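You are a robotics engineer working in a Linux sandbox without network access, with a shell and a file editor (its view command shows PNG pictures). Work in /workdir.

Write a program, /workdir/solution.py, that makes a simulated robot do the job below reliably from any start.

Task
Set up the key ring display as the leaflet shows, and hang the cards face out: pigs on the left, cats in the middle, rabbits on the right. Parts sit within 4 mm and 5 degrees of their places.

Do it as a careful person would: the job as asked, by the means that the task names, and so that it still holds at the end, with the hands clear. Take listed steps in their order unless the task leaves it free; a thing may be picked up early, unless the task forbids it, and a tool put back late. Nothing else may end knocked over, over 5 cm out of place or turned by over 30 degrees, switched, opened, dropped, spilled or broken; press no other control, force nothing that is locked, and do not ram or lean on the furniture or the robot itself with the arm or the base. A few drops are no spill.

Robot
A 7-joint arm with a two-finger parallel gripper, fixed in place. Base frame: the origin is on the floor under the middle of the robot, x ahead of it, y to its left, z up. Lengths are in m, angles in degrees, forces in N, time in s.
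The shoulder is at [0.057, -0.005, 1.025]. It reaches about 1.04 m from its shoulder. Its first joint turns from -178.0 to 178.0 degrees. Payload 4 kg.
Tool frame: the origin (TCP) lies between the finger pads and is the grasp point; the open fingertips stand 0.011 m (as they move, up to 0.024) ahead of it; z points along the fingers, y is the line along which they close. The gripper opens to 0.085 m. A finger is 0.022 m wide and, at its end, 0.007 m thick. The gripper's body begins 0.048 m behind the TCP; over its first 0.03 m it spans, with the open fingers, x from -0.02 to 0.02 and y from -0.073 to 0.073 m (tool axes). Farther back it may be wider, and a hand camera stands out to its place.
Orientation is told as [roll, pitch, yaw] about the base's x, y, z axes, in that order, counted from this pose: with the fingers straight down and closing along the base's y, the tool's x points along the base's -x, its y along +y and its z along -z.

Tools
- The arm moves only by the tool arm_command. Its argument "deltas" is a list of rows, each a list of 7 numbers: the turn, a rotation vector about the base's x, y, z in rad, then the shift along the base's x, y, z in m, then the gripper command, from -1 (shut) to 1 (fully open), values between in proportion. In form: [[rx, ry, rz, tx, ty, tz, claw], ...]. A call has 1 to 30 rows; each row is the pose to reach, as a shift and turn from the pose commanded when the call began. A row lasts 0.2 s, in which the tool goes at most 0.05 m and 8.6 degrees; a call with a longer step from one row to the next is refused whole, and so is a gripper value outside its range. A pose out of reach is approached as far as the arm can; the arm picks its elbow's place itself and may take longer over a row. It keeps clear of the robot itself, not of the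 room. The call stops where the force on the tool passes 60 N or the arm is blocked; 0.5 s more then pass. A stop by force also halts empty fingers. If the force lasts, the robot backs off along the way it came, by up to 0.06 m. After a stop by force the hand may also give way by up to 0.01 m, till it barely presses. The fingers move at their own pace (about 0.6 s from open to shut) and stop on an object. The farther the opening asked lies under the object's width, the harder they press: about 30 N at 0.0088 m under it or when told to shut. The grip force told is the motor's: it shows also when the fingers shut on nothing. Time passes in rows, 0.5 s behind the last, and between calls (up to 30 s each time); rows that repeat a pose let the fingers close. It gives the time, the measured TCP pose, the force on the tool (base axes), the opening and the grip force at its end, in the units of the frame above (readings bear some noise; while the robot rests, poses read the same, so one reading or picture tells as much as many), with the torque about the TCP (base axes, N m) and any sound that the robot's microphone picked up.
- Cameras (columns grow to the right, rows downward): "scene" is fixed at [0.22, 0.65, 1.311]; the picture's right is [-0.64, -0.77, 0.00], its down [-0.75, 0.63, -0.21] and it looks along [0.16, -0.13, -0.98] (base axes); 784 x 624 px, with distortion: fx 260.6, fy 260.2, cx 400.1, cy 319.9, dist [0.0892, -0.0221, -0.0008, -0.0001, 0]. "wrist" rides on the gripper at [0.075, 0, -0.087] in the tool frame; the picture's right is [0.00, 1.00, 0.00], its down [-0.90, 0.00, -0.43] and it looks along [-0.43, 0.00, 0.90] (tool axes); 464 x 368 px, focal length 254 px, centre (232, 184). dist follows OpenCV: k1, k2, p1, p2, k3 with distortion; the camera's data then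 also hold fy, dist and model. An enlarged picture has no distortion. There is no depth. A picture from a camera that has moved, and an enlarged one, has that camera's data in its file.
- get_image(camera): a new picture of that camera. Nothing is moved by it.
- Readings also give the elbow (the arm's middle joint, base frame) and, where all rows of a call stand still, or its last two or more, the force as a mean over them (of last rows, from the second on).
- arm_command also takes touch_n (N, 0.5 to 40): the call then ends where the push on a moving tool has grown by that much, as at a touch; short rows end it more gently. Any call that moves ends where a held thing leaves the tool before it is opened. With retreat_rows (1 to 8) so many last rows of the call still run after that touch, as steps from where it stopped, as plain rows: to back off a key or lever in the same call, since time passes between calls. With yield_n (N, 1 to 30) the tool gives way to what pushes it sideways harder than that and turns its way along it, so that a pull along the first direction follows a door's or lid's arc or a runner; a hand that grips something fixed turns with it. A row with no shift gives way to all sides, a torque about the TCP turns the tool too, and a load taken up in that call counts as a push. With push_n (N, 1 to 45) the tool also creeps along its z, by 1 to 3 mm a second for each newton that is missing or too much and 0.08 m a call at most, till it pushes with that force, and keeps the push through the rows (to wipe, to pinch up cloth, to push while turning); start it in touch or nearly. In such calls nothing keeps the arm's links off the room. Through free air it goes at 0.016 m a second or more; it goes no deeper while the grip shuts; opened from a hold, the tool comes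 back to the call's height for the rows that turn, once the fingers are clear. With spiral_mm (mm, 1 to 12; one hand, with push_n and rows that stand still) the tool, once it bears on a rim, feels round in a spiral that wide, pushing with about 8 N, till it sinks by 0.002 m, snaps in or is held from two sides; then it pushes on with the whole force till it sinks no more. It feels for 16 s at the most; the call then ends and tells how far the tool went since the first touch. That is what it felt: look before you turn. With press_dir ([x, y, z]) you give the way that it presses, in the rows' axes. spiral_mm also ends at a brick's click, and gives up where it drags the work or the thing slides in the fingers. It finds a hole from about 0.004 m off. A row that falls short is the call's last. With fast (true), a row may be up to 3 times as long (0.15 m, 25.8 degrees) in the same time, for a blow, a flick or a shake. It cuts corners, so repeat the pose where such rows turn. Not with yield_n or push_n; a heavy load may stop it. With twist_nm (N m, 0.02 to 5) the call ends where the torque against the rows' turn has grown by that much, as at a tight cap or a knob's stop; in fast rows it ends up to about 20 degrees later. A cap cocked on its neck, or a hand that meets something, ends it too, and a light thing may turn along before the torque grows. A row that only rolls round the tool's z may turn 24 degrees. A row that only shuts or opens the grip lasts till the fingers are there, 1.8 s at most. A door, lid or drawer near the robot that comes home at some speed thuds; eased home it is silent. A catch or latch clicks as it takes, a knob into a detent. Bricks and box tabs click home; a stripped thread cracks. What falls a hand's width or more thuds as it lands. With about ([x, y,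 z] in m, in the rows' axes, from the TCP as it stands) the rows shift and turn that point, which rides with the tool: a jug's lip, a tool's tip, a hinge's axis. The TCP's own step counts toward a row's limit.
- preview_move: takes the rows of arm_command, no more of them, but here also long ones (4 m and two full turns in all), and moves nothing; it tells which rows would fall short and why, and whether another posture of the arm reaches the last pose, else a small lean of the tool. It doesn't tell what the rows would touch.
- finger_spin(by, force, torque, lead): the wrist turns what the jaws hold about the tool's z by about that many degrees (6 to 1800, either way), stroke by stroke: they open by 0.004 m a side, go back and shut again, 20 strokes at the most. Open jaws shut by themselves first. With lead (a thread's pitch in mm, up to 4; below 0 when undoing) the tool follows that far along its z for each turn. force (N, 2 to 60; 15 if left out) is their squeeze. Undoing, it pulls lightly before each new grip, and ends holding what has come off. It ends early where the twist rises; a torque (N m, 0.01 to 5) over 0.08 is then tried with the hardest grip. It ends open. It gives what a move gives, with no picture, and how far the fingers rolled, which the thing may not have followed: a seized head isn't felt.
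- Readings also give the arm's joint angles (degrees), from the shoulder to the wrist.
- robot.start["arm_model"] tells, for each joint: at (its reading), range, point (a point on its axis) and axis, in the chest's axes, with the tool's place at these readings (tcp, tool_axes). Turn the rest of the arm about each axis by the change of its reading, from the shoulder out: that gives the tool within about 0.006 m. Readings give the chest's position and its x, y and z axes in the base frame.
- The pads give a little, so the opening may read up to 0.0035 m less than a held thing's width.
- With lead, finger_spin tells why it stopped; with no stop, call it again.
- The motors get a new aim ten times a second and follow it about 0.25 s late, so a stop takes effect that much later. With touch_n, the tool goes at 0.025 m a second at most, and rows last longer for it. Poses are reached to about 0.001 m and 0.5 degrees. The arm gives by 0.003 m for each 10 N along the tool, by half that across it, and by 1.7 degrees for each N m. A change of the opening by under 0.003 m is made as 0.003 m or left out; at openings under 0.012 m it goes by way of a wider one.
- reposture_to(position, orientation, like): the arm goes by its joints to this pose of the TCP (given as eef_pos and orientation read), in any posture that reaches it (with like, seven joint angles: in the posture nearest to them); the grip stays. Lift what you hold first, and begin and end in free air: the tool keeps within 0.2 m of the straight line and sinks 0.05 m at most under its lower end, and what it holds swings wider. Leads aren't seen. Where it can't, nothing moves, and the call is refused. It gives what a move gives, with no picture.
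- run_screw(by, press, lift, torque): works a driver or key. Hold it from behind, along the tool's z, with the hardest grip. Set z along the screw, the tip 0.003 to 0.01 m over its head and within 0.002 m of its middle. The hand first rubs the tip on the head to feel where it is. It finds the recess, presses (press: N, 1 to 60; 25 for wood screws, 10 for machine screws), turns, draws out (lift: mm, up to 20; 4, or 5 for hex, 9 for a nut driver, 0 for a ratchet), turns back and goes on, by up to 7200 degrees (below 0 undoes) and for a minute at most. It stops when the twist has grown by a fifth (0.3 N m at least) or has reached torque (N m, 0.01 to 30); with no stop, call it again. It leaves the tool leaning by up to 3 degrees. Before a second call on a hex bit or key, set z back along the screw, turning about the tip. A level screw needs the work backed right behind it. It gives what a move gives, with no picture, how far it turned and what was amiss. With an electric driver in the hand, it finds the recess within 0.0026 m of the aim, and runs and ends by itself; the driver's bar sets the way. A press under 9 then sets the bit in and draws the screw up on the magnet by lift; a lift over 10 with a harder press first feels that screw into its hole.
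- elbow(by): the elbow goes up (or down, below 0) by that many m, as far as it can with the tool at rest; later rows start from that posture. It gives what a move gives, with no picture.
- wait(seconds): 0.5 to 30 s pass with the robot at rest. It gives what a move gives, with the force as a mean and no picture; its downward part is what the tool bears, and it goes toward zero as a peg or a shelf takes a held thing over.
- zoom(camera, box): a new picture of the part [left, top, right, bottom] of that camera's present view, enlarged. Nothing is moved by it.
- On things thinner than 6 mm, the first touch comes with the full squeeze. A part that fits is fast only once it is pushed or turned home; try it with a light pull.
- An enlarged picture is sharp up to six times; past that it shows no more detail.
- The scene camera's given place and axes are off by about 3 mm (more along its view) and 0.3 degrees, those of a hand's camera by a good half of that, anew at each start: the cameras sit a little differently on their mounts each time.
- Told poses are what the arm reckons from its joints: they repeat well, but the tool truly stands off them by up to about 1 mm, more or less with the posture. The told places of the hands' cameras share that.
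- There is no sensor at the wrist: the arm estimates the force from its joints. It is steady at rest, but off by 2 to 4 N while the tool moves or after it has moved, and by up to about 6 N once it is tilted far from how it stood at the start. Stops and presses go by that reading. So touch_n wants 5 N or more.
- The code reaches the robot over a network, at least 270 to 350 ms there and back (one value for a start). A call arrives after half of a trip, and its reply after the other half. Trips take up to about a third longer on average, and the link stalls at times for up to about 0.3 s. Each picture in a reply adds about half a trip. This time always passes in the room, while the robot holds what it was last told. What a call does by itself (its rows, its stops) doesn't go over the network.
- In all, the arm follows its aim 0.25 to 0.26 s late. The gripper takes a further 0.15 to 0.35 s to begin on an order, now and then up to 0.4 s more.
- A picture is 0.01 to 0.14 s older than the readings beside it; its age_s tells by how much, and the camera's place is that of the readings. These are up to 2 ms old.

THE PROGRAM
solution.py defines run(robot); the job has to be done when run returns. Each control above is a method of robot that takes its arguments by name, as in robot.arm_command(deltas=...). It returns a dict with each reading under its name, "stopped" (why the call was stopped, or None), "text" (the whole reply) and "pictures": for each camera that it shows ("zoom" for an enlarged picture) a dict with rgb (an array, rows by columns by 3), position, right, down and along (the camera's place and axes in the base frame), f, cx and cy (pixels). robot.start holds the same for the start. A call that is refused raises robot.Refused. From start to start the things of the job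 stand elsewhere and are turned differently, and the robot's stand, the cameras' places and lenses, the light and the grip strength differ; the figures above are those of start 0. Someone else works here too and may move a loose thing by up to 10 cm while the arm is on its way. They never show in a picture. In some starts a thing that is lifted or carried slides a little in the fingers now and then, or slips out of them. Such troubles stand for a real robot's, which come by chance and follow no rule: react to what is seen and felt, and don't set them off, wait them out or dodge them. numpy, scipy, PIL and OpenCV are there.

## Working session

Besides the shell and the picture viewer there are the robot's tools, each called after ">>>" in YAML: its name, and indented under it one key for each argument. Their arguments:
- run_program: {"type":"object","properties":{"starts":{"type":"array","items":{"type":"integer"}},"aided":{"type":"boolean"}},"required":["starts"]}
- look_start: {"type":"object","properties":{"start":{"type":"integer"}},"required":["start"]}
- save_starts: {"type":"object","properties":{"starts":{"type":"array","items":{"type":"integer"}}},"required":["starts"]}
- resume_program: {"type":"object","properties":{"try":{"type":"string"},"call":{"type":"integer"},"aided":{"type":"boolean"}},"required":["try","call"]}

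Start 0 reads:
t: 0.0
eef_pos: [0.4534, 0.0767, 1.0412]
orientation: [0.0, 0.0, 0.0]
force: [0.0, 0.0, 0.0]
ft_torque: [0.0, 0.0, 0.0]
width: 0.0851
gripper_force: 0.0
joint angles: [-32.7, 25.1, -64.4, 90.5, 22.9, 79.0, 146.0]
elbow: [0.201, -0.101, 1.4079]
chest position: [-0.0, 0.0, 1.0248]
chest axes: [[1.0, 0.0, 0.0], [0.0, 1.0, 0.0], [0.0, 0.0, 1.0]]
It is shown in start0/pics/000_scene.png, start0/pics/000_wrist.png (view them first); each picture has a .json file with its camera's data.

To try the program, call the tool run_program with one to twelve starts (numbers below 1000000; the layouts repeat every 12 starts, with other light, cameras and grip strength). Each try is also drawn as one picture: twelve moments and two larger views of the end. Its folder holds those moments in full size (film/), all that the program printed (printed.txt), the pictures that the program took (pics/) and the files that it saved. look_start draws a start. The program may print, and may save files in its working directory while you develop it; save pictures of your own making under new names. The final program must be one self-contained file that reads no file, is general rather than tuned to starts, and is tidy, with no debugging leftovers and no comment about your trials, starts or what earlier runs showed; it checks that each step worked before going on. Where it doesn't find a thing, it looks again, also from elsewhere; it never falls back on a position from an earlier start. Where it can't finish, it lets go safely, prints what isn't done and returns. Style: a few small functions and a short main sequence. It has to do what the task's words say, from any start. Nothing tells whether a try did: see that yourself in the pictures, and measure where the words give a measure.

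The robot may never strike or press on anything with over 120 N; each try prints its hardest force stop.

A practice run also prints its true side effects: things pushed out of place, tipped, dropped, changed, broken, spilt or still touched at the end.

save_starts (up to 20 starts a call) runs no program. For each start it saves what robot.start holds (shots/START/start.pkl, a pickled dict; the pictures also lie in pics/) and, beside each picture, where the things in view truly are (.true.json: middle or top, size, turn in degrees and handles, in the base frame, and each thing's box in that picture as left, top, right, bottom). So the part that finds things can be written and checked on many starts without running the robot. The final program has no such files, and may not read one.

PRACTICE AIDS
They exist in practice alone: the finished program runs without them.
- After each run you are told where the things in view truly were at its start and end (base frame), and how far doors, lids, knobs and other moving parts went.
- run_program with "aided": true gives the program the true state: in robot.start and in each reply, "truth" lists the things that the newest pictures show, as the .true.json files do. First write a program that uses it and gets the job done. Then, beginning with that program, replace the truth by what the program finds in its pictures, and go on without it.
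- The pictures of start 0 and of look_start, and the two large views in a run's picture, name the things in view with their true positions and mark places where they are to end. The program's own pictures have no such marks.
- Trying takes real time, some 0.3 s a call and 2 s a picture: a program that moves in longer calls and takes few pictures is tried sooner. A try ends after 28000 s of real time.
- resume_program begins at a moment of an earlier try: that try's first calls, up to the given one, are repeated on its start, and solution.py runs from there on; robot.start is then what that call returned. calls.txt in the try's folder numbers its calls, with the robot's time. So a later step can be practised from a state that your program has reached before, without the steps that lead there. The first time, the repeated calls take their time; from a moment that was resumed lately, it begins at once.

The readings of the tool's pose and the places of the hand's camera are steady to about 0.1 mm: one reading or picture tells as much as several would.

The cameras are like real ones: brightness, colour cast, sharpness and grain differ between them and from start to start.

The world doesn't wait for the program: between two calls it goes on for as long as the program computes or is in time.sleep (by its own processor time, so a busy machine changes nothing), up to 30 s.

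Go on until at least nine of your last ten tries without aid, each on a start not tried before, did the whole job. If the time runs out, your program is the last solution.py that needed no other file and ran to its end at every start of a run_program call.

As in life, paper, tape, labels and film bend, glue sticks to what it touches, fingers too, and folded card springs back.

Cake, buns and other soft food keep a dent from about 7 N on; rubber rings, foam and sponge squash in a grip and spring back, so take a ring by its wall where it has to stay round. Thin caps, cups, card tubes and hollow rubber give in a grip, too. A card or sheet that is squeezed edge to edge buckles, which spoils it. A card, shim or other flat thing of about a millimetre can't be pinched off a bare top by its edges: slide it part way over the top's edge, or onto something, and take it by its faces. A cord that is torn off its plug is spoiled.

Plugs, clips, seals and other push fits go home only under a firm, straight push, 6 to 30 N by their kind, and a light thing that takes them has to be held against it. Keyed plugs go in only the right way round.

```bash
cd /workdir; ls -laR . | head -50; cat start0/pics/*.json; nproc; python3 -V
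```

```text
.:
total 16
drwxr-xr-x  4 agent agent 4096 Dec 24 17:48 .
drwxr-xr-x 22 root  root  4096 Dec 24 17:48 ..
drwxr-xr-x  2 agent agent 4096 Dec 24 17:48 pics
drwxr-xr-x  3 agent agent 4096 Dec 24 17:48 start0

./pics:
total 8
drwxr-xr-x 2 agent agent 4096 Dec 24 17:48 .
drwxr-xr-x 4 agent agent 4096 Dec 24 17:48 ..

./start0:
total 12
drwxr-xr-x 3 agent agent 4096 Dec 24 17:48 .
drwxr-xr-x 4 agent agent 4096 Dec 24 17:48 ..
drwxr-xr-x 2 agent agent 4096 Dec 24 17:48 pics

./start0/pics:
total 1048
drwxr-xr-x 2 agent agent   4096 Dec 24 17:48 .
drwxr-xr-x 3 agent agent   4096 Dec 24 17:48 ..
-rw-r--r-- 1 agent agent    273 Jan  1  1970 000_scene.json
-rw-r--r-- 1 agent agent 709752 Jan  1  1970 000_scene.png
-rw-r--r-- 1 agent agent    197 Jan  1  1970 000_wrist.json
-rw-r--r-- 1 agent agent 342902 Jan  1  1970 000_wrist.png
{"position": [0.22, 0.65, 1.311], "right": [-0.6395, -0.7688, 0.0], "down": [-0.7518, 0.6253, -0.2094], "along": [0.161, -0.1339, -0.9778], "f": 260.6, "cx": 400.1, "cy": 319.9, "fy": 260.2, "dist": [0.0892, -0.0221, -0.0008, -0.0001, 0], "model": "radial", "age_s": 0.098}{"position": [0.3782, 0.0771, 1.1278], "right": [0.0007, 1.0, -0.0005], "down": [0.9033, -0.0005, 0.4292], "along": [0.4292, -0.0006, -0.9033], "f": 254.0, "cx": 232.0, "cy": 184.0, "age_s": 0.089}2
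Python 3.13.15
```

View /workdir/start0/pics/000_scene.png

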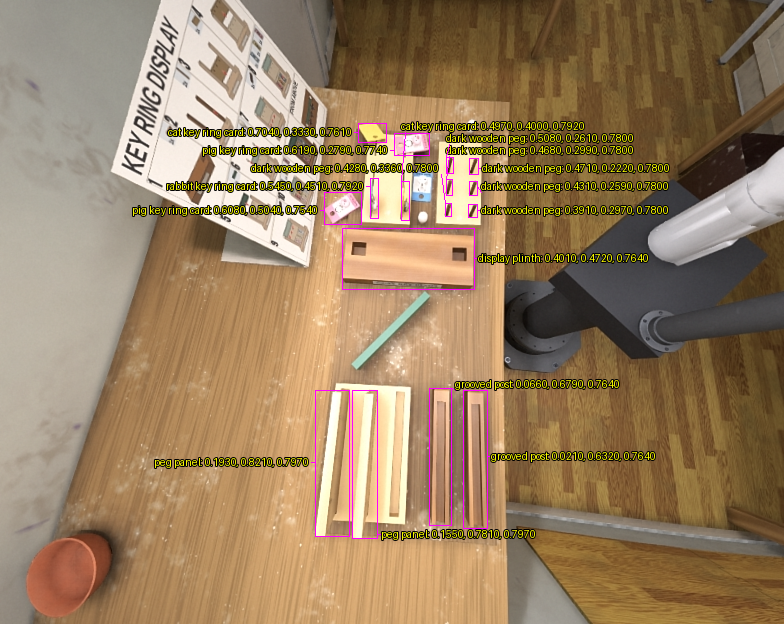

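View /workdir/start0/pics/000_wrist.png

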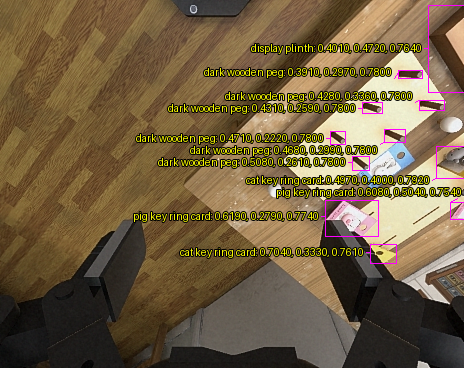

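>>> save_starts:
  starts: [0,1,2,3,4,5,6,7,8,9,10,11]

```text
shots/0: start.pkl, pics/000_scene.true.json, pics/000_wrist.true.json
shots/1: start.pkl, pics/000_scene.true.json, pics/000_wrist.true.json
shots/2: start.pkl, pics/000_scene.true.json, pics/000_wrist.true.json
shots/3: start.pkl, pics/000_scene.true.json, pics/000_wrist.true.json
shots/4: start.pkl, pics/000_scene.true.json, pics/000_wrist.true.json
shots/5: start.pkl, pics/000_scene.true.json, pics/000_wrist.true.json
shots/6: start.pkl, pics/000_scene.true.json, pics/000_wrist.true.json
shots/7: start.pkl, pics/000_scene.true.json, pics/000_wrist.true.json
shots/8: start.pkl, pics/000_scene.true.json, pics/000_wrist.true.json
shots/9: start.pkl, pics/000_scene.true.json, pics/000_wrist.true.json
shots/10: start.pkl, pics/000_scene.true.json, pics/000_wrist.true.json
shots/11: start.pkl, pics/000_scene.true.json, pics/000_wrist.true.json
```

>>> look_start:
  start: 1

```text
t: 0.0
eef_pos: [0.3889, 0.2457, 1.106]
orientation: [0.1, -0.1, 0.1]
force: [0.0, 0.0, 0.0]
ft_torque: [0.0, 0.0, 0.0]
width: 0.0853
gripper_force: 0.1
joint angles: [31.6, 13.5, -6.7, 80.1, 1.5, 86.4, 142.0]
elbow: [0.1459, 0.046, 1.434]
chest position: [0.0001, -0.0, 1.0247]
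chest axes: [[1.0, 0.0, 0.0], [0.0, 1.0, 0.0], [0.0, 0.0, 1.0]]
pictures: runs/002_start1/pics/000_scene.png, runs/002_start1/pics/000_wrist.png
```

```bash
cd /workdir; ls -R shots/0 runs; cat shots/0/pics/000_scene.true.json; echo; cat shots/0/pics/000_wrist.true.json; python3 -c "
import pickle
d=pickle.load(open('shots/0/start.pkl','rb'))
for k,v in d.items():
    if k=='pictures':
        for c,p in v.items(): print(c,{a:(b if a!='rgb' else b.shape) for a,b in p.items()})
    else: print(k,v)
"
```

```text
runs:
002_start1

runs/002_start1:
pics

runs/002_start1/pics:
000_scene.json
000_scene.png
000_wrist.json
000_wrist.png

shots/0:
pics
start.pkl

shots/0/pics:
000_scene.json
000_scene.png
000_scene.true.json
000_wrist.json
000_wrist.png
000_wrist.true.json
{"time_s": 0.0, "things": [{"name": "display plinth", "centre": [0.401, 0.472, 0.764], "size": [0.28, 0.115, 0.03], "yaw": -133.0, "tilt": 0, "foot_top_z": [0.749, 0.779], "box": [342, 228, 474, 289]}, {"name": "grooved post", "centre": [0.021, 0.632, 0.764], "size": [0.03, 0.03, 0.222], "yaw": -1.0, "tilt": 90, "foot_top_z": [0.749, 0.779], "box": [463, 390, 487, 528]}, {"name": "grooved post", "centre": [0.066, 0.679, 0.764], "size": [0.03, 0.03, 0.222], "yaw": -1.0, "tilt": 90, "foot_top_z": [0.749, 0.779], "box": [429, 388, 451, 525]}, {"name": "peg panel", "centre": [0.193, 0.821, 0.797], "size": [0.206, 0.015, 0.084], "yaw": -43.0, "tilt": 0, "foot_top_z": [0.755, 0.839], "box": [315, 390, 349, 536]}, {"name": "dark wooden peg", "centre": [0.428, 0.336, 0.78], "size": [0.008, 0.008, 0.05], "yaw": -43.0, "tilt": 0, "foot_top_z": [0.755, 0.805], "box": [445, 203, 451, 216]}, {"name": "pig key ring card", "centre": [0.608, 0.504, 0.754], "size": [0.046, 0.015, 0.076], "yaw": -9.0, "tilt": 97, "foot_top_z":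 [0.74, 0.768], "box": [324, 192, 361, 224]}, {"name": "dark wooden peg", "centre": [0.468, 0.299, 0.78], "size": [0.008, 0.008, 0.05], "yaw": -43.0, "tilt": 0, "foot_top_z": [0.755, 0.805], "box": [446, 179, 452, 195]}, {"name": "cat key ring card", "centre": [0.704, 0.333, 0.761], "size": [0.046, 0.015, 0.076], "yaw": -110.0, "tilt": 71, "foot_top_z": [0.738, 0.783], "box": [358, 123, 386, 142]}, {"name": "dark wooden peg", "centre": [0.508, 0.261, 0.78], "size": [0.008, 0.008, 0.05], "yaw": -43.0, "tilt": 0, "foot_top_z": [0.755, 0.805], "box": [446, 157, 453, 173]}, {"name": "rabbit key ring card", "centre": [0.545, 0.451, 0.792], "size": [0.046, 0.015, 0.076], "yaw": -43.0, "tilt": 6, "foot_top_z": [0.754, 0.831], "box": [370, 178, 378, 218]}, {"name": "peg panel", "centre": [0.155, 0.781, 0.797], "size": [0.206, 0.015, 0.084], "yaw": -43.0, "tilt": 0, "foot_top_z": [0.755, 0.839], "box": [352, 390, 377, 538]}, {"name": "dark wooden peg", "centre": [0.391, 0.297, 0.78], "size": [0.008, 0.008, 0.05], "yaw": -43.0, "tilt": 0, "foot_top_z": [0.755, 0.805], "box": [468, 204, 477, 217]}, {"name": "pig key ring card", "centre": [0.619, 0.279, 0.774], "size": [0.046, 0.015, 0.076], "yaw": -31.0, "tilt": 90, "foot_top_z": [0.767, 0.782], "box": [394, 133, 429, 155]}, {"name": "dark wooden peg", "centre": [0.431, 0.259, 0.78], "size": [0.008, 0.008, 0.05], "yaw": -43.0, "tilt": 0, "foot_top_z": [0.755, 0.805], "box": [469, 181, 477, 195]}, {"name": "cat key ring card", "centre": [0.497, 0.4, 0.792], "size": [0.046, 0.015, 0.076], "yaw": -43.0, "tilt": 6, "foot_top_z": [0.754, 0.831], "box": [401, 181, 409, 220]}, {"name": "dark wooden peg", "centre": [0.471, 0.222, 0.78], "size": [0.008, 0.008, 0.05], "yaw": -43.0, "tilt": 0, "foot_top_z": [0.755, 0.805], "box": [469, 158, 478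, 174]}]}
{"time_s": 0.0, "things": [{"name": "display plinth", "centre": [0.401, 0.472, 0.764], "size": [0.28, 0.115, 0.03], "yaw": -133.0, "tilt": 0, "foot_top_z": [0.749, 0.779], "box": [428, 5, 464, 92]}, {"name": "grooved post", "centre": [0.021, 0.632, 0.764], "size": [0.03, 0.03, 0.222], "yaw": -1.0, "tilt": 90, "foot_top_z": [0.749, 0.779]}, {"name": "grooved post", "centre": [0.066, 0.679, 0.764], "size": [0.03, 0.03, 0.222], "yaw": -1.0, "tilt": 90, "foot_top_z": [0.749, 0.779]}, {"name": "peg panel", "centre": [0.193, 0.821, 0.797], "size": [0.206, 0.015, 0.084], "yaw": -43.0, "tilt": 0, "foot_top_z": [0.755, 0.839]}, {"name": "dark wooden peg", "centre": [0.428, 0.336, 0.78], "size": [0.008, 0.008, 0.05], "yaw": -43.0, "tilt": 0, "foot_top_z": [0.755, 0.805], "box": [419, 100, 444, 110]}, {"name": "pig key ring card", "centre": [0.608, 0.504, 0.754], "size": [0.046, 0.015, 0.076], "yaw": -9.0, "tilt": 97, "foot_top_z": [0.74, 0.768], "box": [450, 202, 464, 219]}, {"name": "dark wooden peg", "centre": [0.468, 0.299, 0.78], "size": [0.008, 0.008, 0.05], "yaw": -43.0, "tilt": 0, "foot_top_z": [0.755, 0.805], "box": [384, 129, 405, 142]}, {"name": "cat key ring card", "centre": [0.704, 0.333, 0.761], "size": [0.046, 0.015, 0.076], "yaw": -110.0, "tilt": 71, "foot_top_z": [0.738, 0.783], "box": [370, 244, 396, 263]}, {"name": "dark wooden peg", "centre": [0.508, 0.261, 0.78], "size": [0.008, 0.008, 0.05], "yaw": -43.0, "tilt": 0, "foot_top_z": [0.755, 0.805], "box": [352, 156, 369, 170]}, {"name": "rabbit key ring card", "centre": [0.545, 0.451, 0.792], "size": [0.046, 0.015, 0.076], "yaw": -43.0, "tilt": 6, "foot_top_z": [0.754, 0.831]}, {"name": "peg panel", "centre": [0.155, 0.781, 0.797], "size": [0.206, 0.015, 0.084], "yaw": -43.0, "tilt": 0, "foot_top_z": [0.755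, 0.839]}, {"name": "dark wooden peg", "centre": [0.391, 0.297, 0.78], "size": [0.008, 0.008, 0.05], "yaw": -43.0, "tilt": 0, "foot_top_z": [0.755, 0.805], "box": [398, 70, 422, 78]}, {"name": "pig key ring card", "centre": [0.619, 0.279, 0.774], "size": [0.046, 0.015, 0.076], "yaw": -31.0, "tilt": 90, "foot_top_z": [0.767, 0.782], "box": [325, 200, 378, 236]}, {"name": "dark wooden peg", "centre": [0.431, 0.259, 0.78], "size": [0.008, 0.008, 0.05], "yaw": -43.0, "tilt": 0, "foot_top_z": [0.755, 0.805], "box": [362, 102, 382, 113]}, {"name": "cat key ring card", "centre": [0.497, 0.4, 0.792], "size": [0.046, 0.015, 0.076], "yaw": -43.0, "tilt": 6, "foot_top_z": [0.754, 0.831], "box": [436, 146, 464, 178]}, {"name": "dark wooden peg", "centre": [0.471, 0.222, 0.78], "size": [0.008, 0.008, 0.05], "yaw": -43.0, "tilt": 0, "foot_top_z": [0.755, 0.805], "box": [330, 131, 345, 144]}]}stopped None
text t: 0.0
eef_pos: [0.4534, 0.0767, 1.0412]
orientation: [0.0, 0.0, 0.0]
force: [0.0, 0.0, 0.0]
ft_torque: [0.0, 0.0, 0.0]
width: 0.0851
gripper_force: 0.0
joint angles: [-32.7, 25.1, -64.4, 90.5, 22.9, 79.0, 146.0]
elbow: [0.201, -0.101, 1.4079]
chest position: [-0.0, 0.0, 1.0248]
chest axes: [[1.0, 0.0, 0.0], [0.0, 1.0, 0.0], [0.0, 0.0, 1.0]]
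t 0.0
eef_pos [0.4534, 0.0767, 1.0412]
orientation [0.0, 0.0, 0.0]
force [0.0, 0.0, 0.0]
ft_torque [0.0, 0.0, 0.0]
width 0.0851
gripper_force 0.0
joint angles [-32.7, 25.1, -64.4, 90.5, 22.9, 79.0, 146.0]
elbow [0.201, -0.101, 1.4079]
chest position [-0.0, 0.0, 1.0248]
chest axes [[1.0, 0.0, 0.0], [0.0, 1.0, 0.0], [0.0, 0.0, 1.0]]
scene {'position': array([0.22 , 0.65 , 1.311]), 'right': array([-0.6395, -0.7688,  0.    ]), 'down': array([-0.7518,  0.6253, -0.2094]), 'along': array([ 0.161 , -0.1339, -0.9778]), 'f': 260.6, 'cx': 400.1, 'cy': 319.9, 'fy': 260.2, 'dist': array([ 0.0892, -0.0221, -0.0008, -0.0001,  0.    ]), 'model': 'radial', 'age_s': 0.098, 'rgb': (624, 784, 3)}
wrist {'position': array([0.3782, 0.0771, 1.1278]), 'right': array([ 7.e-04,  1.e+00, -5.e-04]), 'down': array([ 9.033e-01, -5.000e-04,  4.292e-01]), 'along': array([ 4.292e-01, -6.000e-04, -9.033e-01]), 'f': 254.0, 'cx': 232.0, 'cy': 184.0, 'age_s': 0.089, 'rgb': (368, 464, 3)}
arm_model {'at': [-32.73, 25.08, -64.41, 90.53, 22.92, 78.99, 145.96], 'range': [[-175.0, 175.0], [-126.0, 126.0], [-175.0, 175.0], [2.0, 145.0], [-175.0, 175.0], [-117.0, 117.0], [-175.0, 175.0]], 'point': [[0.06, 0.0, -0.1284], [0.0571, -0.0045, 0.0], [0.1287, -0.0581, 0.1905], [0.2008, -0.1012, 0.3835], [0.3675, 0.0184, 0.3461], [0.4535, 0.0768, 0.3258], [0.4534, 0.0769, 0.1583]], 'axis': [[0.0, 0.0, 1.0], [0.5406, 0.8413, 0.0], [-0.3567, 0.2292, -0.9057], [-0.4537, 0.805, 0.3824], [-0.8134, -0.5494, 0.1914], [-0.5597, 0.8287, 0.0002], [0.0004, 0.0001, 1.0]], 'slides': [False, False, False, False, False, False, False], 'tcp': [0.4533, 0.0769, 0.0163], 'tool_axes': [[-1.0, 0.0002, 0.0004], [0.0002, 1.0, -0.0001], [-0.0004, -0.0001, -1.0]]}
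```

View /workdir/runs/002_start1/pics/000_scene.png

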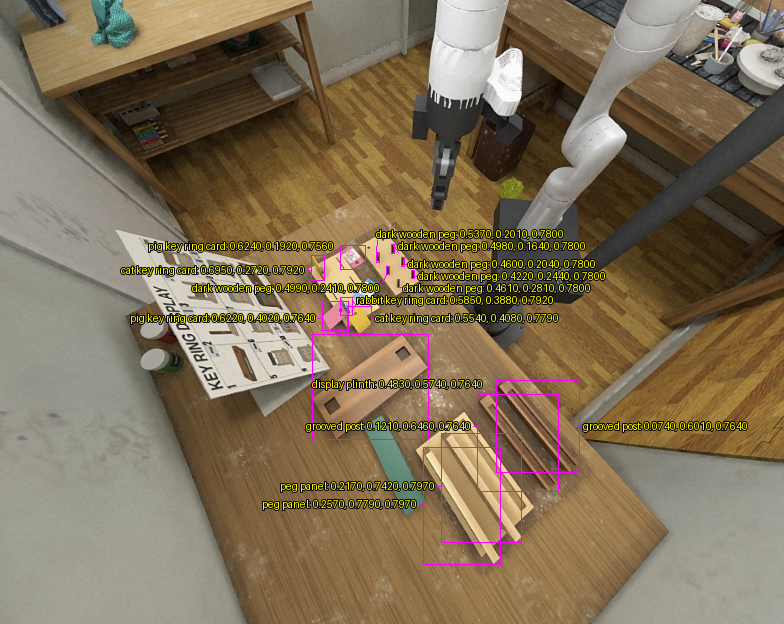

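```bash
cd /workdir; mkdir -p tmp; cat > tmp/mont.py <<'E'
import pickle,cv2,numpy as np
for g in range(3):
    ims=[]
    for s in range(4*g,4*g+4):
        d=pickle.load(open(f'shots/{s}/start.pkl','rb'))
        p=d['pictures']['scene']
        print(s,p['position'],p['along'],p['f'],p['rgb'].shape,d['eef_pos'],d['joint angles'], d['pictures']['wrist']['f'], d['pictures']['wrist'].keys())
        im=p['rgb'][...,::-1].copy()
        cv2.putText(im,str(s),(10,30),0,1,(0,0,255),2)
        ims.append(im)
    cv2.imwrite(f'tmp/m{g}.png',np.vstack([np.hstack(ims[:2]),np.hstack(ims[2:])]))
E
python3 tmp/mont.py
```

```text
0 [0.22  0.65  1.311] [ 0.161  -0.1339 -0.9778] 260.6 (624, 784, 3) [0.4534, 0.0767, 1.0412] [-32.7, 25.1, -64.4, 90.5, 22.9, 79.0, 146.0] 254.0 dict_keys(['position', 'right', 'down', 'along', 'f', 'cx', 'cy', 'age_s', 'rgb'])
1 [0.4   0.65  1.471] [ 0.056  -0.354  -0.9336] 260.6 (624, 784, 3) [0.3889, 0.2457, 1.106] [31.6, 13.5, -6.7, 80.1, 1.5, 86.4, 142.0] 254.0 dict_keys(['position', 'right', 'down', 'along', 'f', 'cx', 'cy', 'age_s', 'rgb'])
2 [0.05   0.5    1.4753] [ 0.3644  0.0547 -0.9296] 352.5 (624, 784, 3) [0.4189, 0.1432, 1.0344] [-19.4, 19.6, -55.4, 94.1, 16.6, 75.1, 141.2] 254.0 dict_keys(['position', 'right', 'down', 'along', 'f', 'cx', 'cy', 'age_s', 'rgb'])
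3 [0.22  0.65  1.471] [ 0.0398 -0.0283 -0.9988] 291.7 (624, 784, 3) [0.084, 0.4518, 1.0572] [85.2, 19.8, -2.4, 80.1, 0.9, 80.0, 92.4] 254.0 dict_keys(['position', 'right', 'down', 'along', 'f', 'cx', 'cy', 'age_s', 'rgb'])
4 [0.4   0.5   1.471] [-0.0399  0.0923 -0.9949] 281.9 (624, 784, 3) [0.2093, 0.4095, 1.035] [68.1, 18.3, -2.3, 86.4, 0.8, 75.3, 109.5] 254.0 dict_keys(['position', 'right', 'down', 'along', 'f', 'cx', 'cy', 'age_s', 'rgb'])
5 [0.22   0.65   1.4752] [-0.053  -0.336  -0.9404] 289.9 (624, 784, 3) [0.3694, 0.2743, 1.1052] [41.5, 13.7, 0.1, 79.7, 0.0, 86.6, 138.6] 254.0 dict_keys(['position', 'right', 'down', 'along', 'f', 'cx', 'cy', 'age_s', 'rgb'])
6 [0.4    0.65   1.4752] [-0.3162 -0.2251 -0.9216] 342.4 (624, 784, 3) [0.2048, 0.4122, 1.0247] [69.3, 18.8, -1.7, 87.7, 0.7, 73.5, 108.9] 254.0 dict_keys(['position', 'right', 'down', 'along', 'f', 'cx', 'cy', 'age_s', 'rgb'])
7 [0.4    0.5    1.3152] [-0.0018  0.0932 -0.9956] 260.6 (624, 784, 3) [0.2806, 0.3642, 1.0223] [58.5, 17.4, -0.1, 90.0, 0.0, 72.5, 121.4] 254.0 dict_keys(['position', 'right', 'down', 'along', 'f', 'cx', 'cy', 'age_s', 'rgb'])
8 [0.4   0.65  1.311] [-0.3096 -0.5058 -0.8052] 292.6 (624, 784, 3) [0.2358, 0.3957, 1.0903] [74.4, 16.4, 11.9, 79.0, -3.2, 84.8, 117.7] 254.0 dict_keys(['position', 'right', 'down', 'along', 'f', 'cx', 'cy', 'age_s', 'rgb'])
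9 [0.4    0.65   1.4752] [-0.1884 -0.0429 -0.9812] 335.8 (624, 784, 3) [0.2944, 0.4088, 1.021] [59.6, 23.4, -0.6, 81.4, 0.2, 75.2, 119.8] 254.0 dict_keys(['position', 'right', 'down', 'along', 'f', 'cx', 'cy', 'age_s', 'rgb'])
10 [0.05  0.65  1.471] [ 0.5321 -0.1869 -0.8258] 269.2 (624, 784, 3) [0.4601, -0.0035, 1.066] [127.5, -46.3, 76.9, 90.1, 45.6, 99.3, 133.3] 254.0 dict_keys(['position', 'right', 'down', 'along', 'f', 'cx', 'cy', 'age_s', 'rgb'])
11 [0.22  0.65  1.471] [ 0.2975 -0.2536 -0.9204] 260.6 (624, 784, 3) [0.452, 0.0855, 1.1063] [-29.9, 21.7, -62.5, 80.4, 19.2, 89.1, 148.9] 254.0 dict_keys(['position', 'right', 'down', 'along', 'f', 'cx', 'cy', 'age_s', 'rgb'])
```

View /workdir/tmp/m0.png

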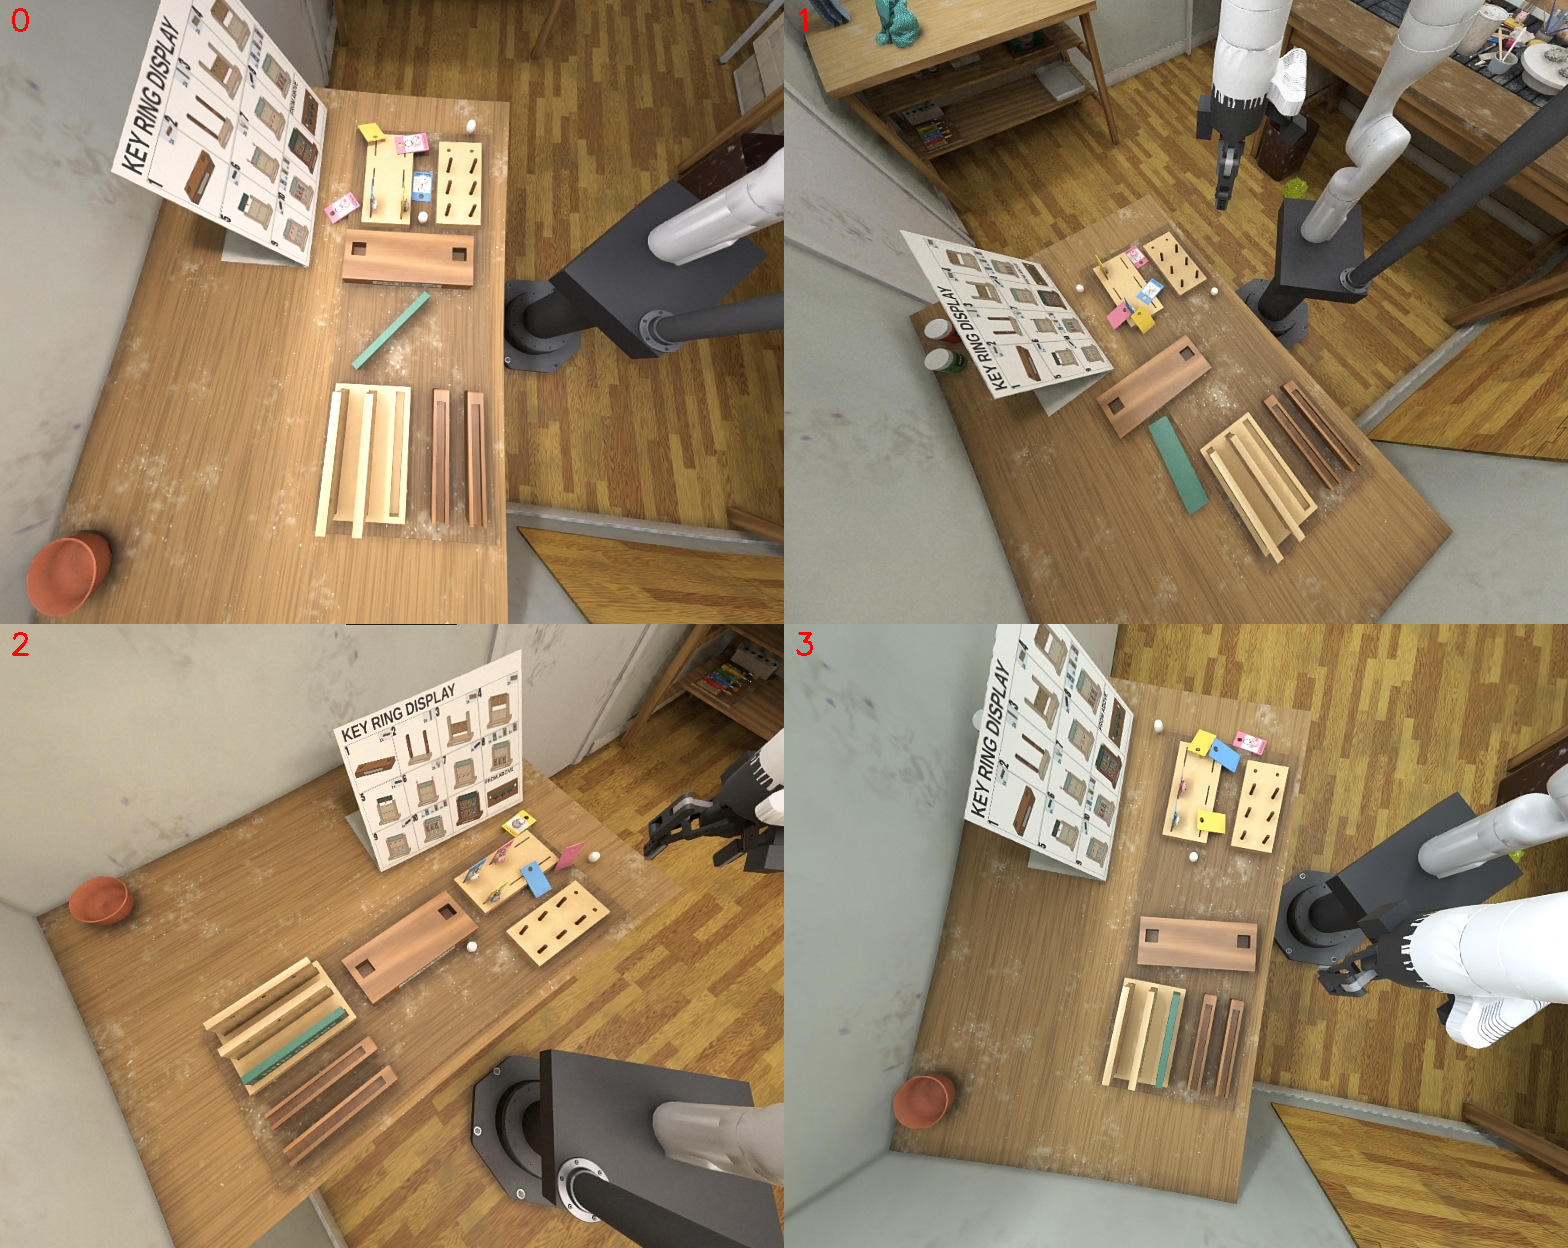

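View /workdir/tmp/m1.png

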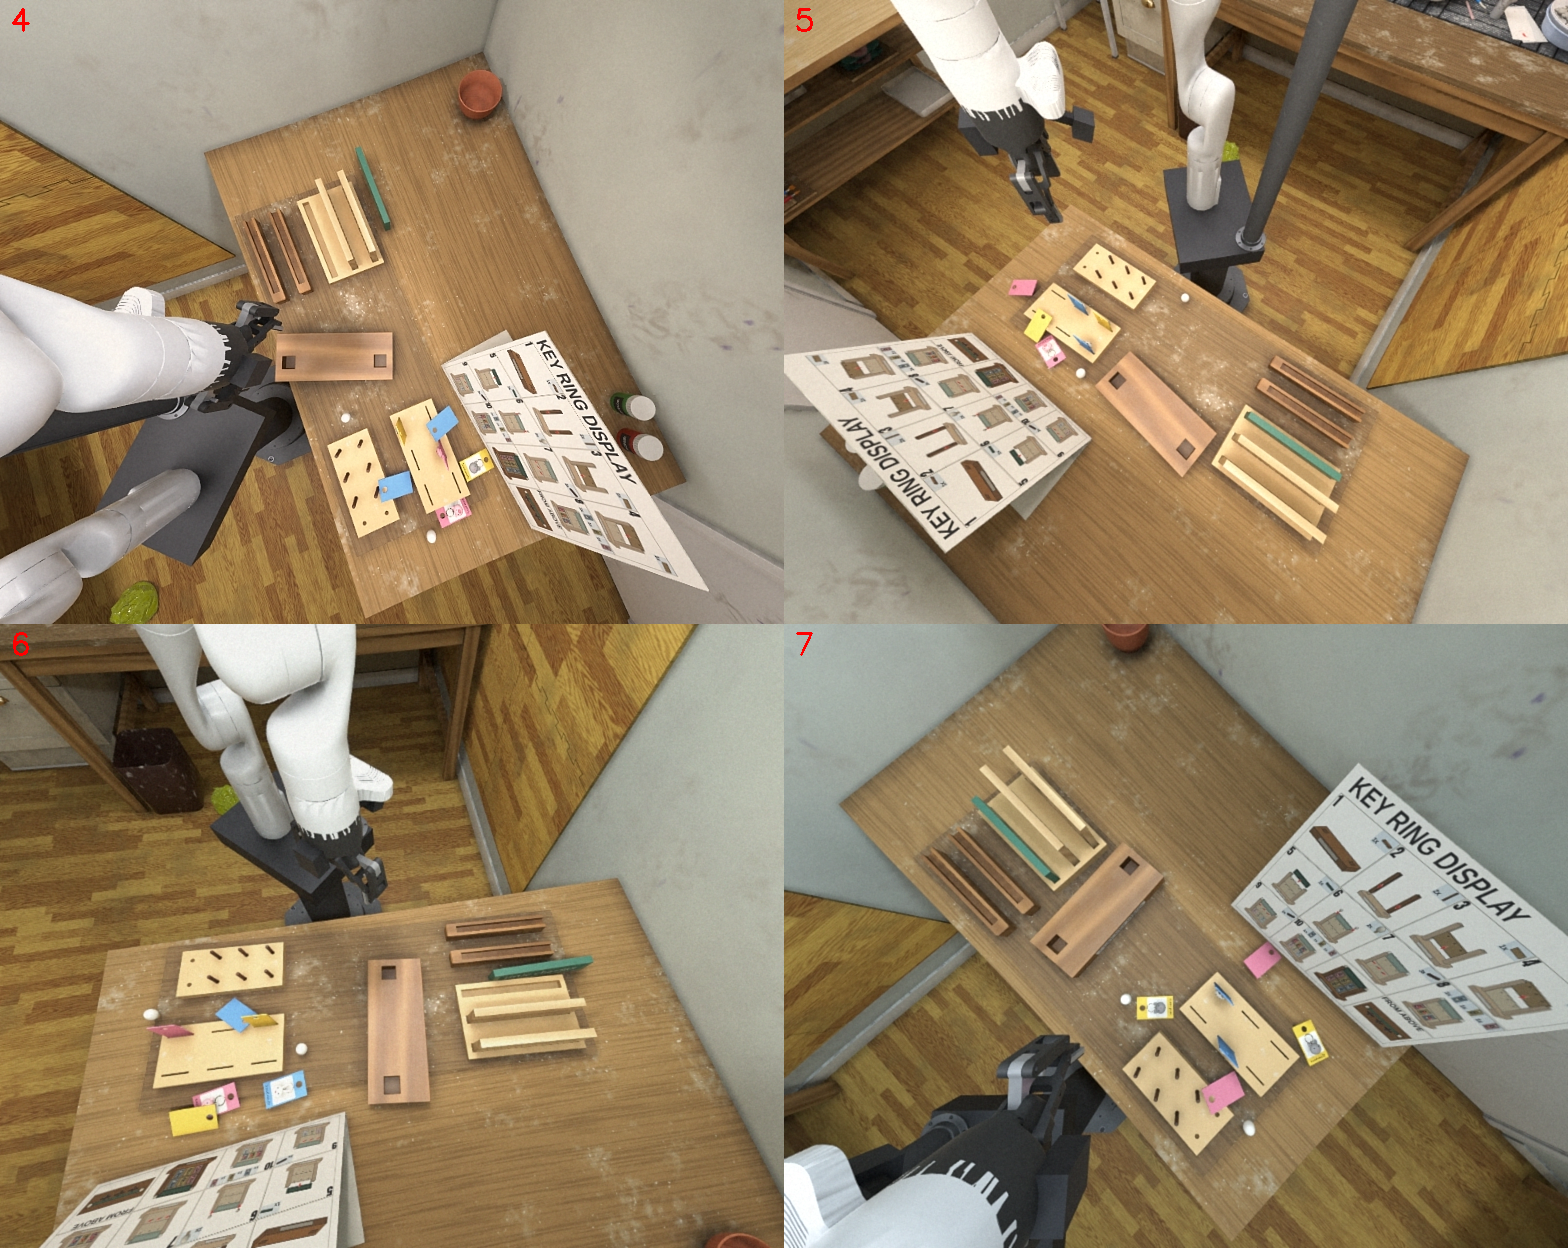

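View /workdir/tmp/m2.png

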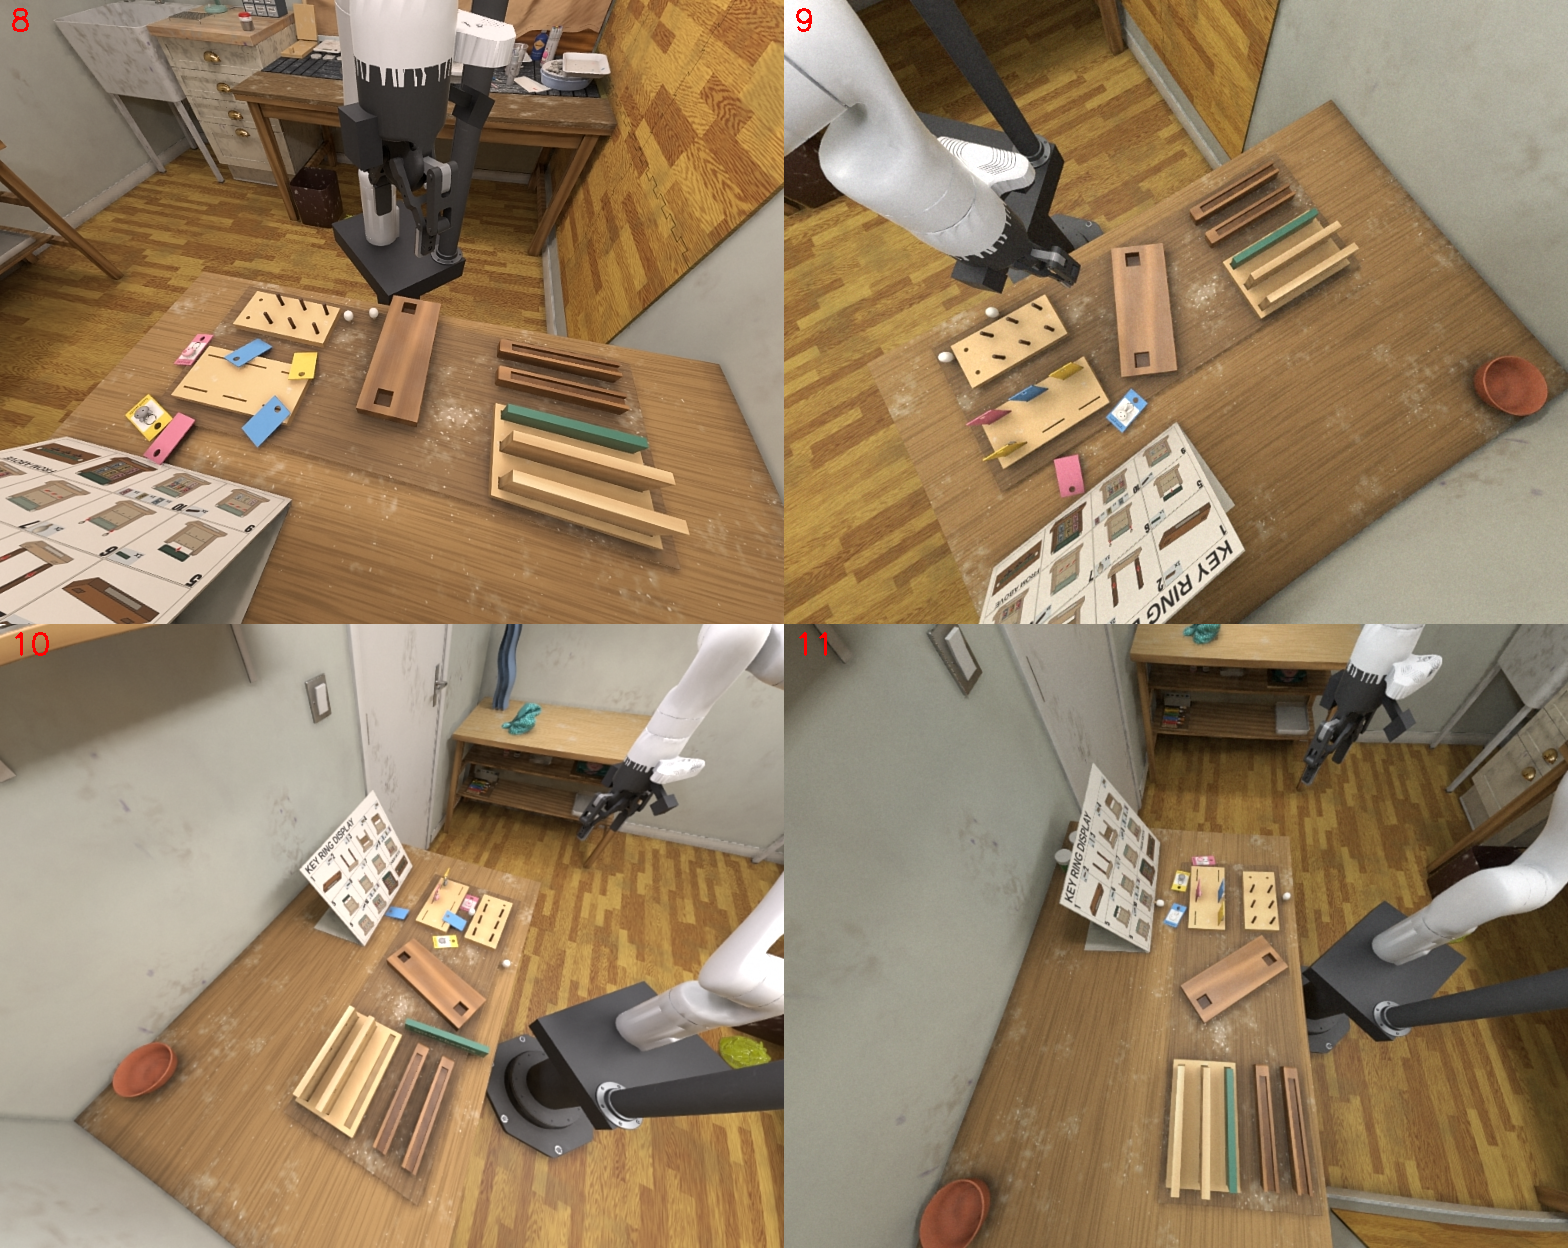

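```bash
cd /workdir; cat > tmp/tr.py <<'E'
import json,sys
for s in range(12):
    seen={}
    for c in ('scene','wrist'):
        t=json.load(open(f'shots/{s}/pics/000_{c}.true.json'))
        for th in t['things']:
            seen[(th['name'],tuple(th['centre']))]=th
    print('---',s)
    for k in sorted(seen):
        th=seen[k]
        if 'wooden peg' in th['name']: continue
        print(th['name'],th['centre'],th['size'] if s==0 or not any(w in th['name'] for w in ('card','post','peg panel','plinth')) else '',th['yaw'],th['tilt'],th['foot_top_z'],{a:b for a,b in th.items() if a not in('name','centre','size','yaw','tilt','foot_top_z','box')} or '')
E
python3 tmp/tr.py
cat > solution.py <<'E'
def run(robot):
    print(robot.start['truth'] if 'truth' in robot.start else None)
    r=robot.zoom(camera='scene',box=[320,20,540,250])
    for b in ([335,70,435,160],[430,40,530,130],[350,150,450,250],[430,120,530,210]):
        r=robot.zoom(camera='scene',box=b)
        print(r['text'],{k:(v if k!='rgb' else v.shape) for k,v in r['pictures']['zoom'].items()})
E
```

```text
--- 0
cat key ring card [0.497, 0.4, 0.792] [0.046, 0.015, 0.076] -43.0 6 [0.754, 0.831] 
cat key ring card [0.704, 0.333, 0.761] [0.046, 0.015, 0.076] -110.0 71 [0.738, 0.783] 
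display plinth [0.401, 0.472, 0.764] [0.28, 0.115, 0.03] -133.0 0 [0.749, 0.779] 
grooved post [0.021, 0.632, 0.764] [0.03, 0.03, 0.222] -1.0 90 [0.749, 0.779] 
grooved post [0.066, 0.679, 0.764] [0.03, 0.03, 0.222] -1.0 90 [0.749, 0.779] 
peg panel [0.155, 0.781, 0.797] [0.206, 0.015, 0.084] -43.0 0 [0.755, 0.839] 
peg panel [0.193, 0.821, 0.797] [0.206, 0.015, 0.084] -43.0 0 [0.755, 0.839] 
pig key ring card [0.608, 0.504, 0.754] [0.046, 0.015, 0.076] -9.0 97 [0.74, 0.768] 
pig key ring card [0.619, 0.279, 0.774] [0.046, 0.015, 0.076] -31.0 90 [0.767, 0.782] 
rabbit key ring card [0.545, 0.451, 0.792] [0.046, 0.015, 0.076] -43.0 6 [0.754, 0.831] 
--- 1
cat key ring card [0.554, 0.408, 0.779]  52.0 31 [0.742, 0.815] 
cat key ring card [0.695, 0.272, 0.792]  -47.0 6 [0.754, 0.831] 
display plinth [0.483, 0.574, 0.764]  -134.0 0 [0.749, 0.779] 
grooved post [0.074, 0.601, 0.764]  37.0 90 [0.749, 0.779] 
grooved post [0.121, 0.646, 0.764]  37.0 90 [0.749, 0.779] 
peg panel [0.217, 0.742, 0.797]  -47.0 0 [0.755, 0.839] 
peg panel [0.257, 0.779, 0.797]  -47.0 0 [0.755, 0.839] 
pig key ring card [0.622, 0.402, 0.764]  -47.0 57 [0.735, 0.793] 
pig key ring card [0.624, 0.192, 0.756]  48.0 90 [0.749, 0.764] 
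rabbit key ring card [0.585, 0.388, 0.792]  -47.0 6 [0.754, 0.831] 
--- 2
cat key ring card [0.463, 0.347, 0.792]  -45.0 6 [0.754, 0.831] 
cat key ring card [0.702, 0.295, 0.756]  -131.0 90 [0.749, 0.764] 
display plinth [0.329, 0.518, 0.764]  -45.0 0 [0.749, 0.779] 
grooved post [-0.006, 0.593, 0.764]  37.0 90 [0.749, 0.779] 
grooved post [0.04, 0.639, 0.764]  37.0 90 [0.749, 0.779] 
peg panel [0.132, 0.738, 0.797]  -45.0 0 [0.755, 0.839] 
peg panel [0.171, 0.777, 0.797]  -45.0 0 [0.755, 0.839] 
pig key ring card [0.569, 0.34, 0.792]  -45.0 6 [0.754, 0.831] 
pig key ring card [0.594, 0.196, 0.786]  118.0 7 [0.748, 0.825] 
rabbit key ring card [0.512, 0.397, 0.792]  -45.0 6 [0.754, 0.831] 
--- 3
cat key ring card [0.451, 0.401, 0.761]  144.0 68 [0.739, 0.784] 
cat key ring card [0.616, 0.309, 0.76]  -149.0 72 [0.74, 0.78] 
display plinth [0.225, 0.602, 0.764]  -129.0 0 [0.749, 0.779] 
grooved post [-0.015, 0.682, 0.764]  -155.0 90 [0.749, 0.779] 
grooved post [0.032, 0.726, 0.764]  -155.0 90 [0.749, 0.779] 
peg panel [0.127, 0.822, 0.797]  -47.0 0 [0.755, 0.839] 
peg panel [0.167, 0.86, 0.797]  -47.0 0 [0.755, 0.839] 
pig key ring card [0.551, 0.412, 0.792]  -47.0 6 [0.754, 0.831] 
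pig key ring card [0.559, 0.203, 0.754]  -57.0 92 [0.74, 0.768] 
rabbit key ring card [0.496, 0.47, 0.792]  -47.0 6 [0.754, 0.831] 
--- 4
cat key ring card [0.474, 0.325, 0.792]  -44.0 6 [0.754, 0.831] 
cat key ring card [0.681, 0.322, 0.755]  -45.0 102 [0.74, 0.77] 
display plinth [0.263, 0.42, 0.764]  -156.0 0 [0.749, 0.779] 
grooved post [0.004, 0.569, 0.764]  -117.0 90 [0.749, 0.779] 
grooved post [0.05, 0.615, 0.764]  -117.0 90 [0.749, 0.779] 
peg panel [0.142, 0.714, 0.797]  -44.0 0 [0.755, 0.839] 
peg panel [0.18, 0.753, 0.797]  -44.0 0 [0.755, 0.839] 
pig key ring card [0.58, 0.319, 0.792]  -44.0 6 [0.754, 0.831] 
pig key ring card [0.664, 0.205, 0.756]  136.0 90 [0.749, 0.764] 
rabbit key ring card [0.564, 0.376, 0.761]  -35.0 69 [0.739, 0.783] 
--- 5
cat key ring card [0.378, 0.378, 0.792]  -44.0 6 [0.754, 0.831] 
cat key ring card [0.549, 0.351, 0.761]  -44.0 68 [0.74, 0.782] 
display plinth [0.286, 0.607, 0.764]  -52.0 0 [0.749, 0.779] 
grooved post [-0.094, 0.618, 0.764]  43.0 90 [0.749, 0.779] 
grooved post [-0.048, 0.665, 0.764]  43.0 90 [0.749, 0.779] 
peg panel [0.043, 0.765, 0.797]  -44.0 0 [0.755, 0.839] 
peg panel [0.081, 0.804, 0.797]  -44.0 0 [0.755, 0.839] 
pig key ring card [0.528, 0.421, 0.756]  28.0 90 [0.749, 0.764] 
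pig key ring card [0.596, 0.229, 0.744]  73.0 104 [0.728, 0.761] 
rabbit key ring card [0.427, 0.428, 0.792]  -44.0 6 [0.754, 0.831] 
--- 6
cat key ring card [0.448, 0.357, 0.792]  -48.0 6 [0.754, 0.831] 
cat key ring card [0.647, 0.373, 0.748]  -137.0 92 [0.729, 0.767] 
display plinth [0.303, 0.579, 0.764]  -142.0 0 [0.749, 0.779] 
grooved post [-0.006, 0.63, 0.764]  41.0 90 [0.749, 0.779] 
grooved post [0.042, 0.674, 0.764]  41.0 90 [0.749, 0.779] 
peg panel [0.14, 0.767, 0.797]  -48.0 0 [0.755, 0.839] 
peg panel [0.181, 0.803, 0.797]  -48.0 0 [0.755, 0.839] 
pig key ring card [0.555, 0.238, 0.792]  -48.0 6 [0.754, 0.831] 
pig key ring card [0.61, 0.384, 0.756]  54.0 87 [0.74, 0.771] 
rabbit key ring card [0.521, 0.473, 0.756]  53.0 90 [0.749, 0.764] 
--- 7
cat key ring card [0.338, 0.417, 0.756]  93.0 90 [0.749, 0.764] 
cat key ring card [0.66, 0.358, 0.756]  21.0 95 [0.74, 0.771] 
display plinth [0.218, 0.622, 0.764]  50.0 0 [0.749, 0.779] 
grooved post [-0.046, 0.648, 0.764]  49.0 90 [0.749, 0.779] 
grooved post [0.0, 0.694, 0.764]  49.0 90 [0.749, 0.779] 
peg panel [0.093, 0.793, 0.797]  -45.0 0 [0.755, 0.839] 
peg panel [0.132, 0.832, 0.797]  -45.0 0 [0.755, 0.839] 
pig key ring card [0.478, 0.261, 0.76]  -66.0 74 [0.739, 0.78] 
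pig key ring card [0.565, 0.523, 0.744]  129.0 104 [0.728, 0.761] 
rabbit key ring card [0.471, 0.45, 0.792]  -45.0 6 [0.754, 0.831] 
--- 8
cat key ring card [0.417, 0.307, 0.761]  154.0 71 [0.738, 0.783] 
cat key ring card [0.686, 0.247, 0.755]  20.0 95 [0.74, 0.77] 
display plinth [0.226, 0.388, 0.764]  -135.0 0 [0.749, 0.779] 
grooved post [-0.028, 0.565, 0.764]  -127.0 90 [0.749, 0.779] 
grooved post [0.019, 0.61, 0.764]  -127.0 90 [0.749, 0.779] 
peg panel [0.114, 0.706, 0.797]  -46.0 0 [0.755, 0.839] 
peg panel [0.153, 0.744, 0.797]  -46.0 0 [0.755, 0.839] 
pig key ring card [0.595, 0.132, 0.753]  135.0 90 [0.74, 0.767] 
pig key ring card [0.657, 0.308, 0.746]  124.0 95 [0.731, 0.761] 
rabbit key ring card [0.508, 0.374, 0.761]  -75.0 71 [0.737, 0.784] 
--- 9
cat key ring card [0.421, 0.409, 0.792]  -45.0 6 [0.754, 0.831] 
cat key ring card [0.583, 0.344, 0.792]  -45.0 6 [0.754, 0.831] 
display plinth [0.262, 0.524, 0.764]  -161.0 0 [0.749, 0.779] 
grooved post [-0.046, 0.659, 0.764]  -48.0 90 [0.749, 0.779] 
grooved post [0.001, 0.705, 0.764]  -48.0 90 [0.749, 0.779] 
peg panel [0.094, 0.803, 0.797]  -45.0 0 [0.755, 0.839] 
peg panel [0.133, 0.841, 0.797]  -45.0 0 [0.755, 0.839] 
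pig key ring card [0.533, 0.295, 0.792]  -45.0 6 [0.754, 0.831] 
pig key ring card [0.618, 0.462, 0.744]  114.0 104 [0.728, 0.761] 
rabbit key ring card [0.476, 0.54, 0.756]  62.0 90 [0.749, 0.764] 
--- 10
cat key ring card [0.471, 0.344, 0.756]  164.0 90 [0.749, 0.764] 
cat key ring card [0.689, 0.246, 0.792]  -46.0 6 [0.754, 0.831] 
display plinth [0.35, 0.441, 0.764]  23.0 0 [0.749, 0.779] 
grooved post [0.067, 0.573, 0.764]  -114.0 90 [0.749, 0.779] 
grooved post [0.114, 0.618, 0.764]  -114.0 90 [0.749, 0.779] 
peg panel [0.209, 0.714, 0.797]  -46.0 0 [0.755, 0.839] 
peg panel [0.249, 0.752, 0.797]  -46.0 0 [0.755, 0.839] 
pig key ring card [0.594, 0.193, 0.756]  -136.0 90 [0.749, 0.764] 
pig key ring card [0.634, 0.304, 0.792]  -46.0 6 [0.754, 0.831] 
rabbit key ring card [0.639, 0.45, 0.744]  134.0 104 [0.728, 0.761] 
--- 11
cat key ring card [0.436, 0.315, 0.792]  -43.0 6 [0.754, 0.831] 
cat key ring card [0.632, 0.312, 0.756]  37.0 90 [0.749, 0.764] 
display plinth [0.28, 0.413, 0.764]  83.0 0 [0.749, 0.779] 
grooved post [-0.04, 0.547, 0.764]  -25.0 90 [0.749, 0.779] 
grooved post [0.004, 0.594, 0.764]  -25.0 90 [0.749, 0.779] 
peg panel [0.093, 0.696, 0.797]  -43.0 0 [0.755, 0.839] 
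peg panel [0.131, 0.736, 0.797]  -43.0 0 [0.755, 0.839] 
pig key ring card [0.542, 0.312, 0.792]  -43.0 6 [0.754, 0.831] 
pig key ring card [0.649, 0.197, 0.754]  146.0 92 [0.74, 0.768] 
rabbit key ring card [0.547, 0.409, 0.755]  -157.0 85 [0.74, 0.769] 
```

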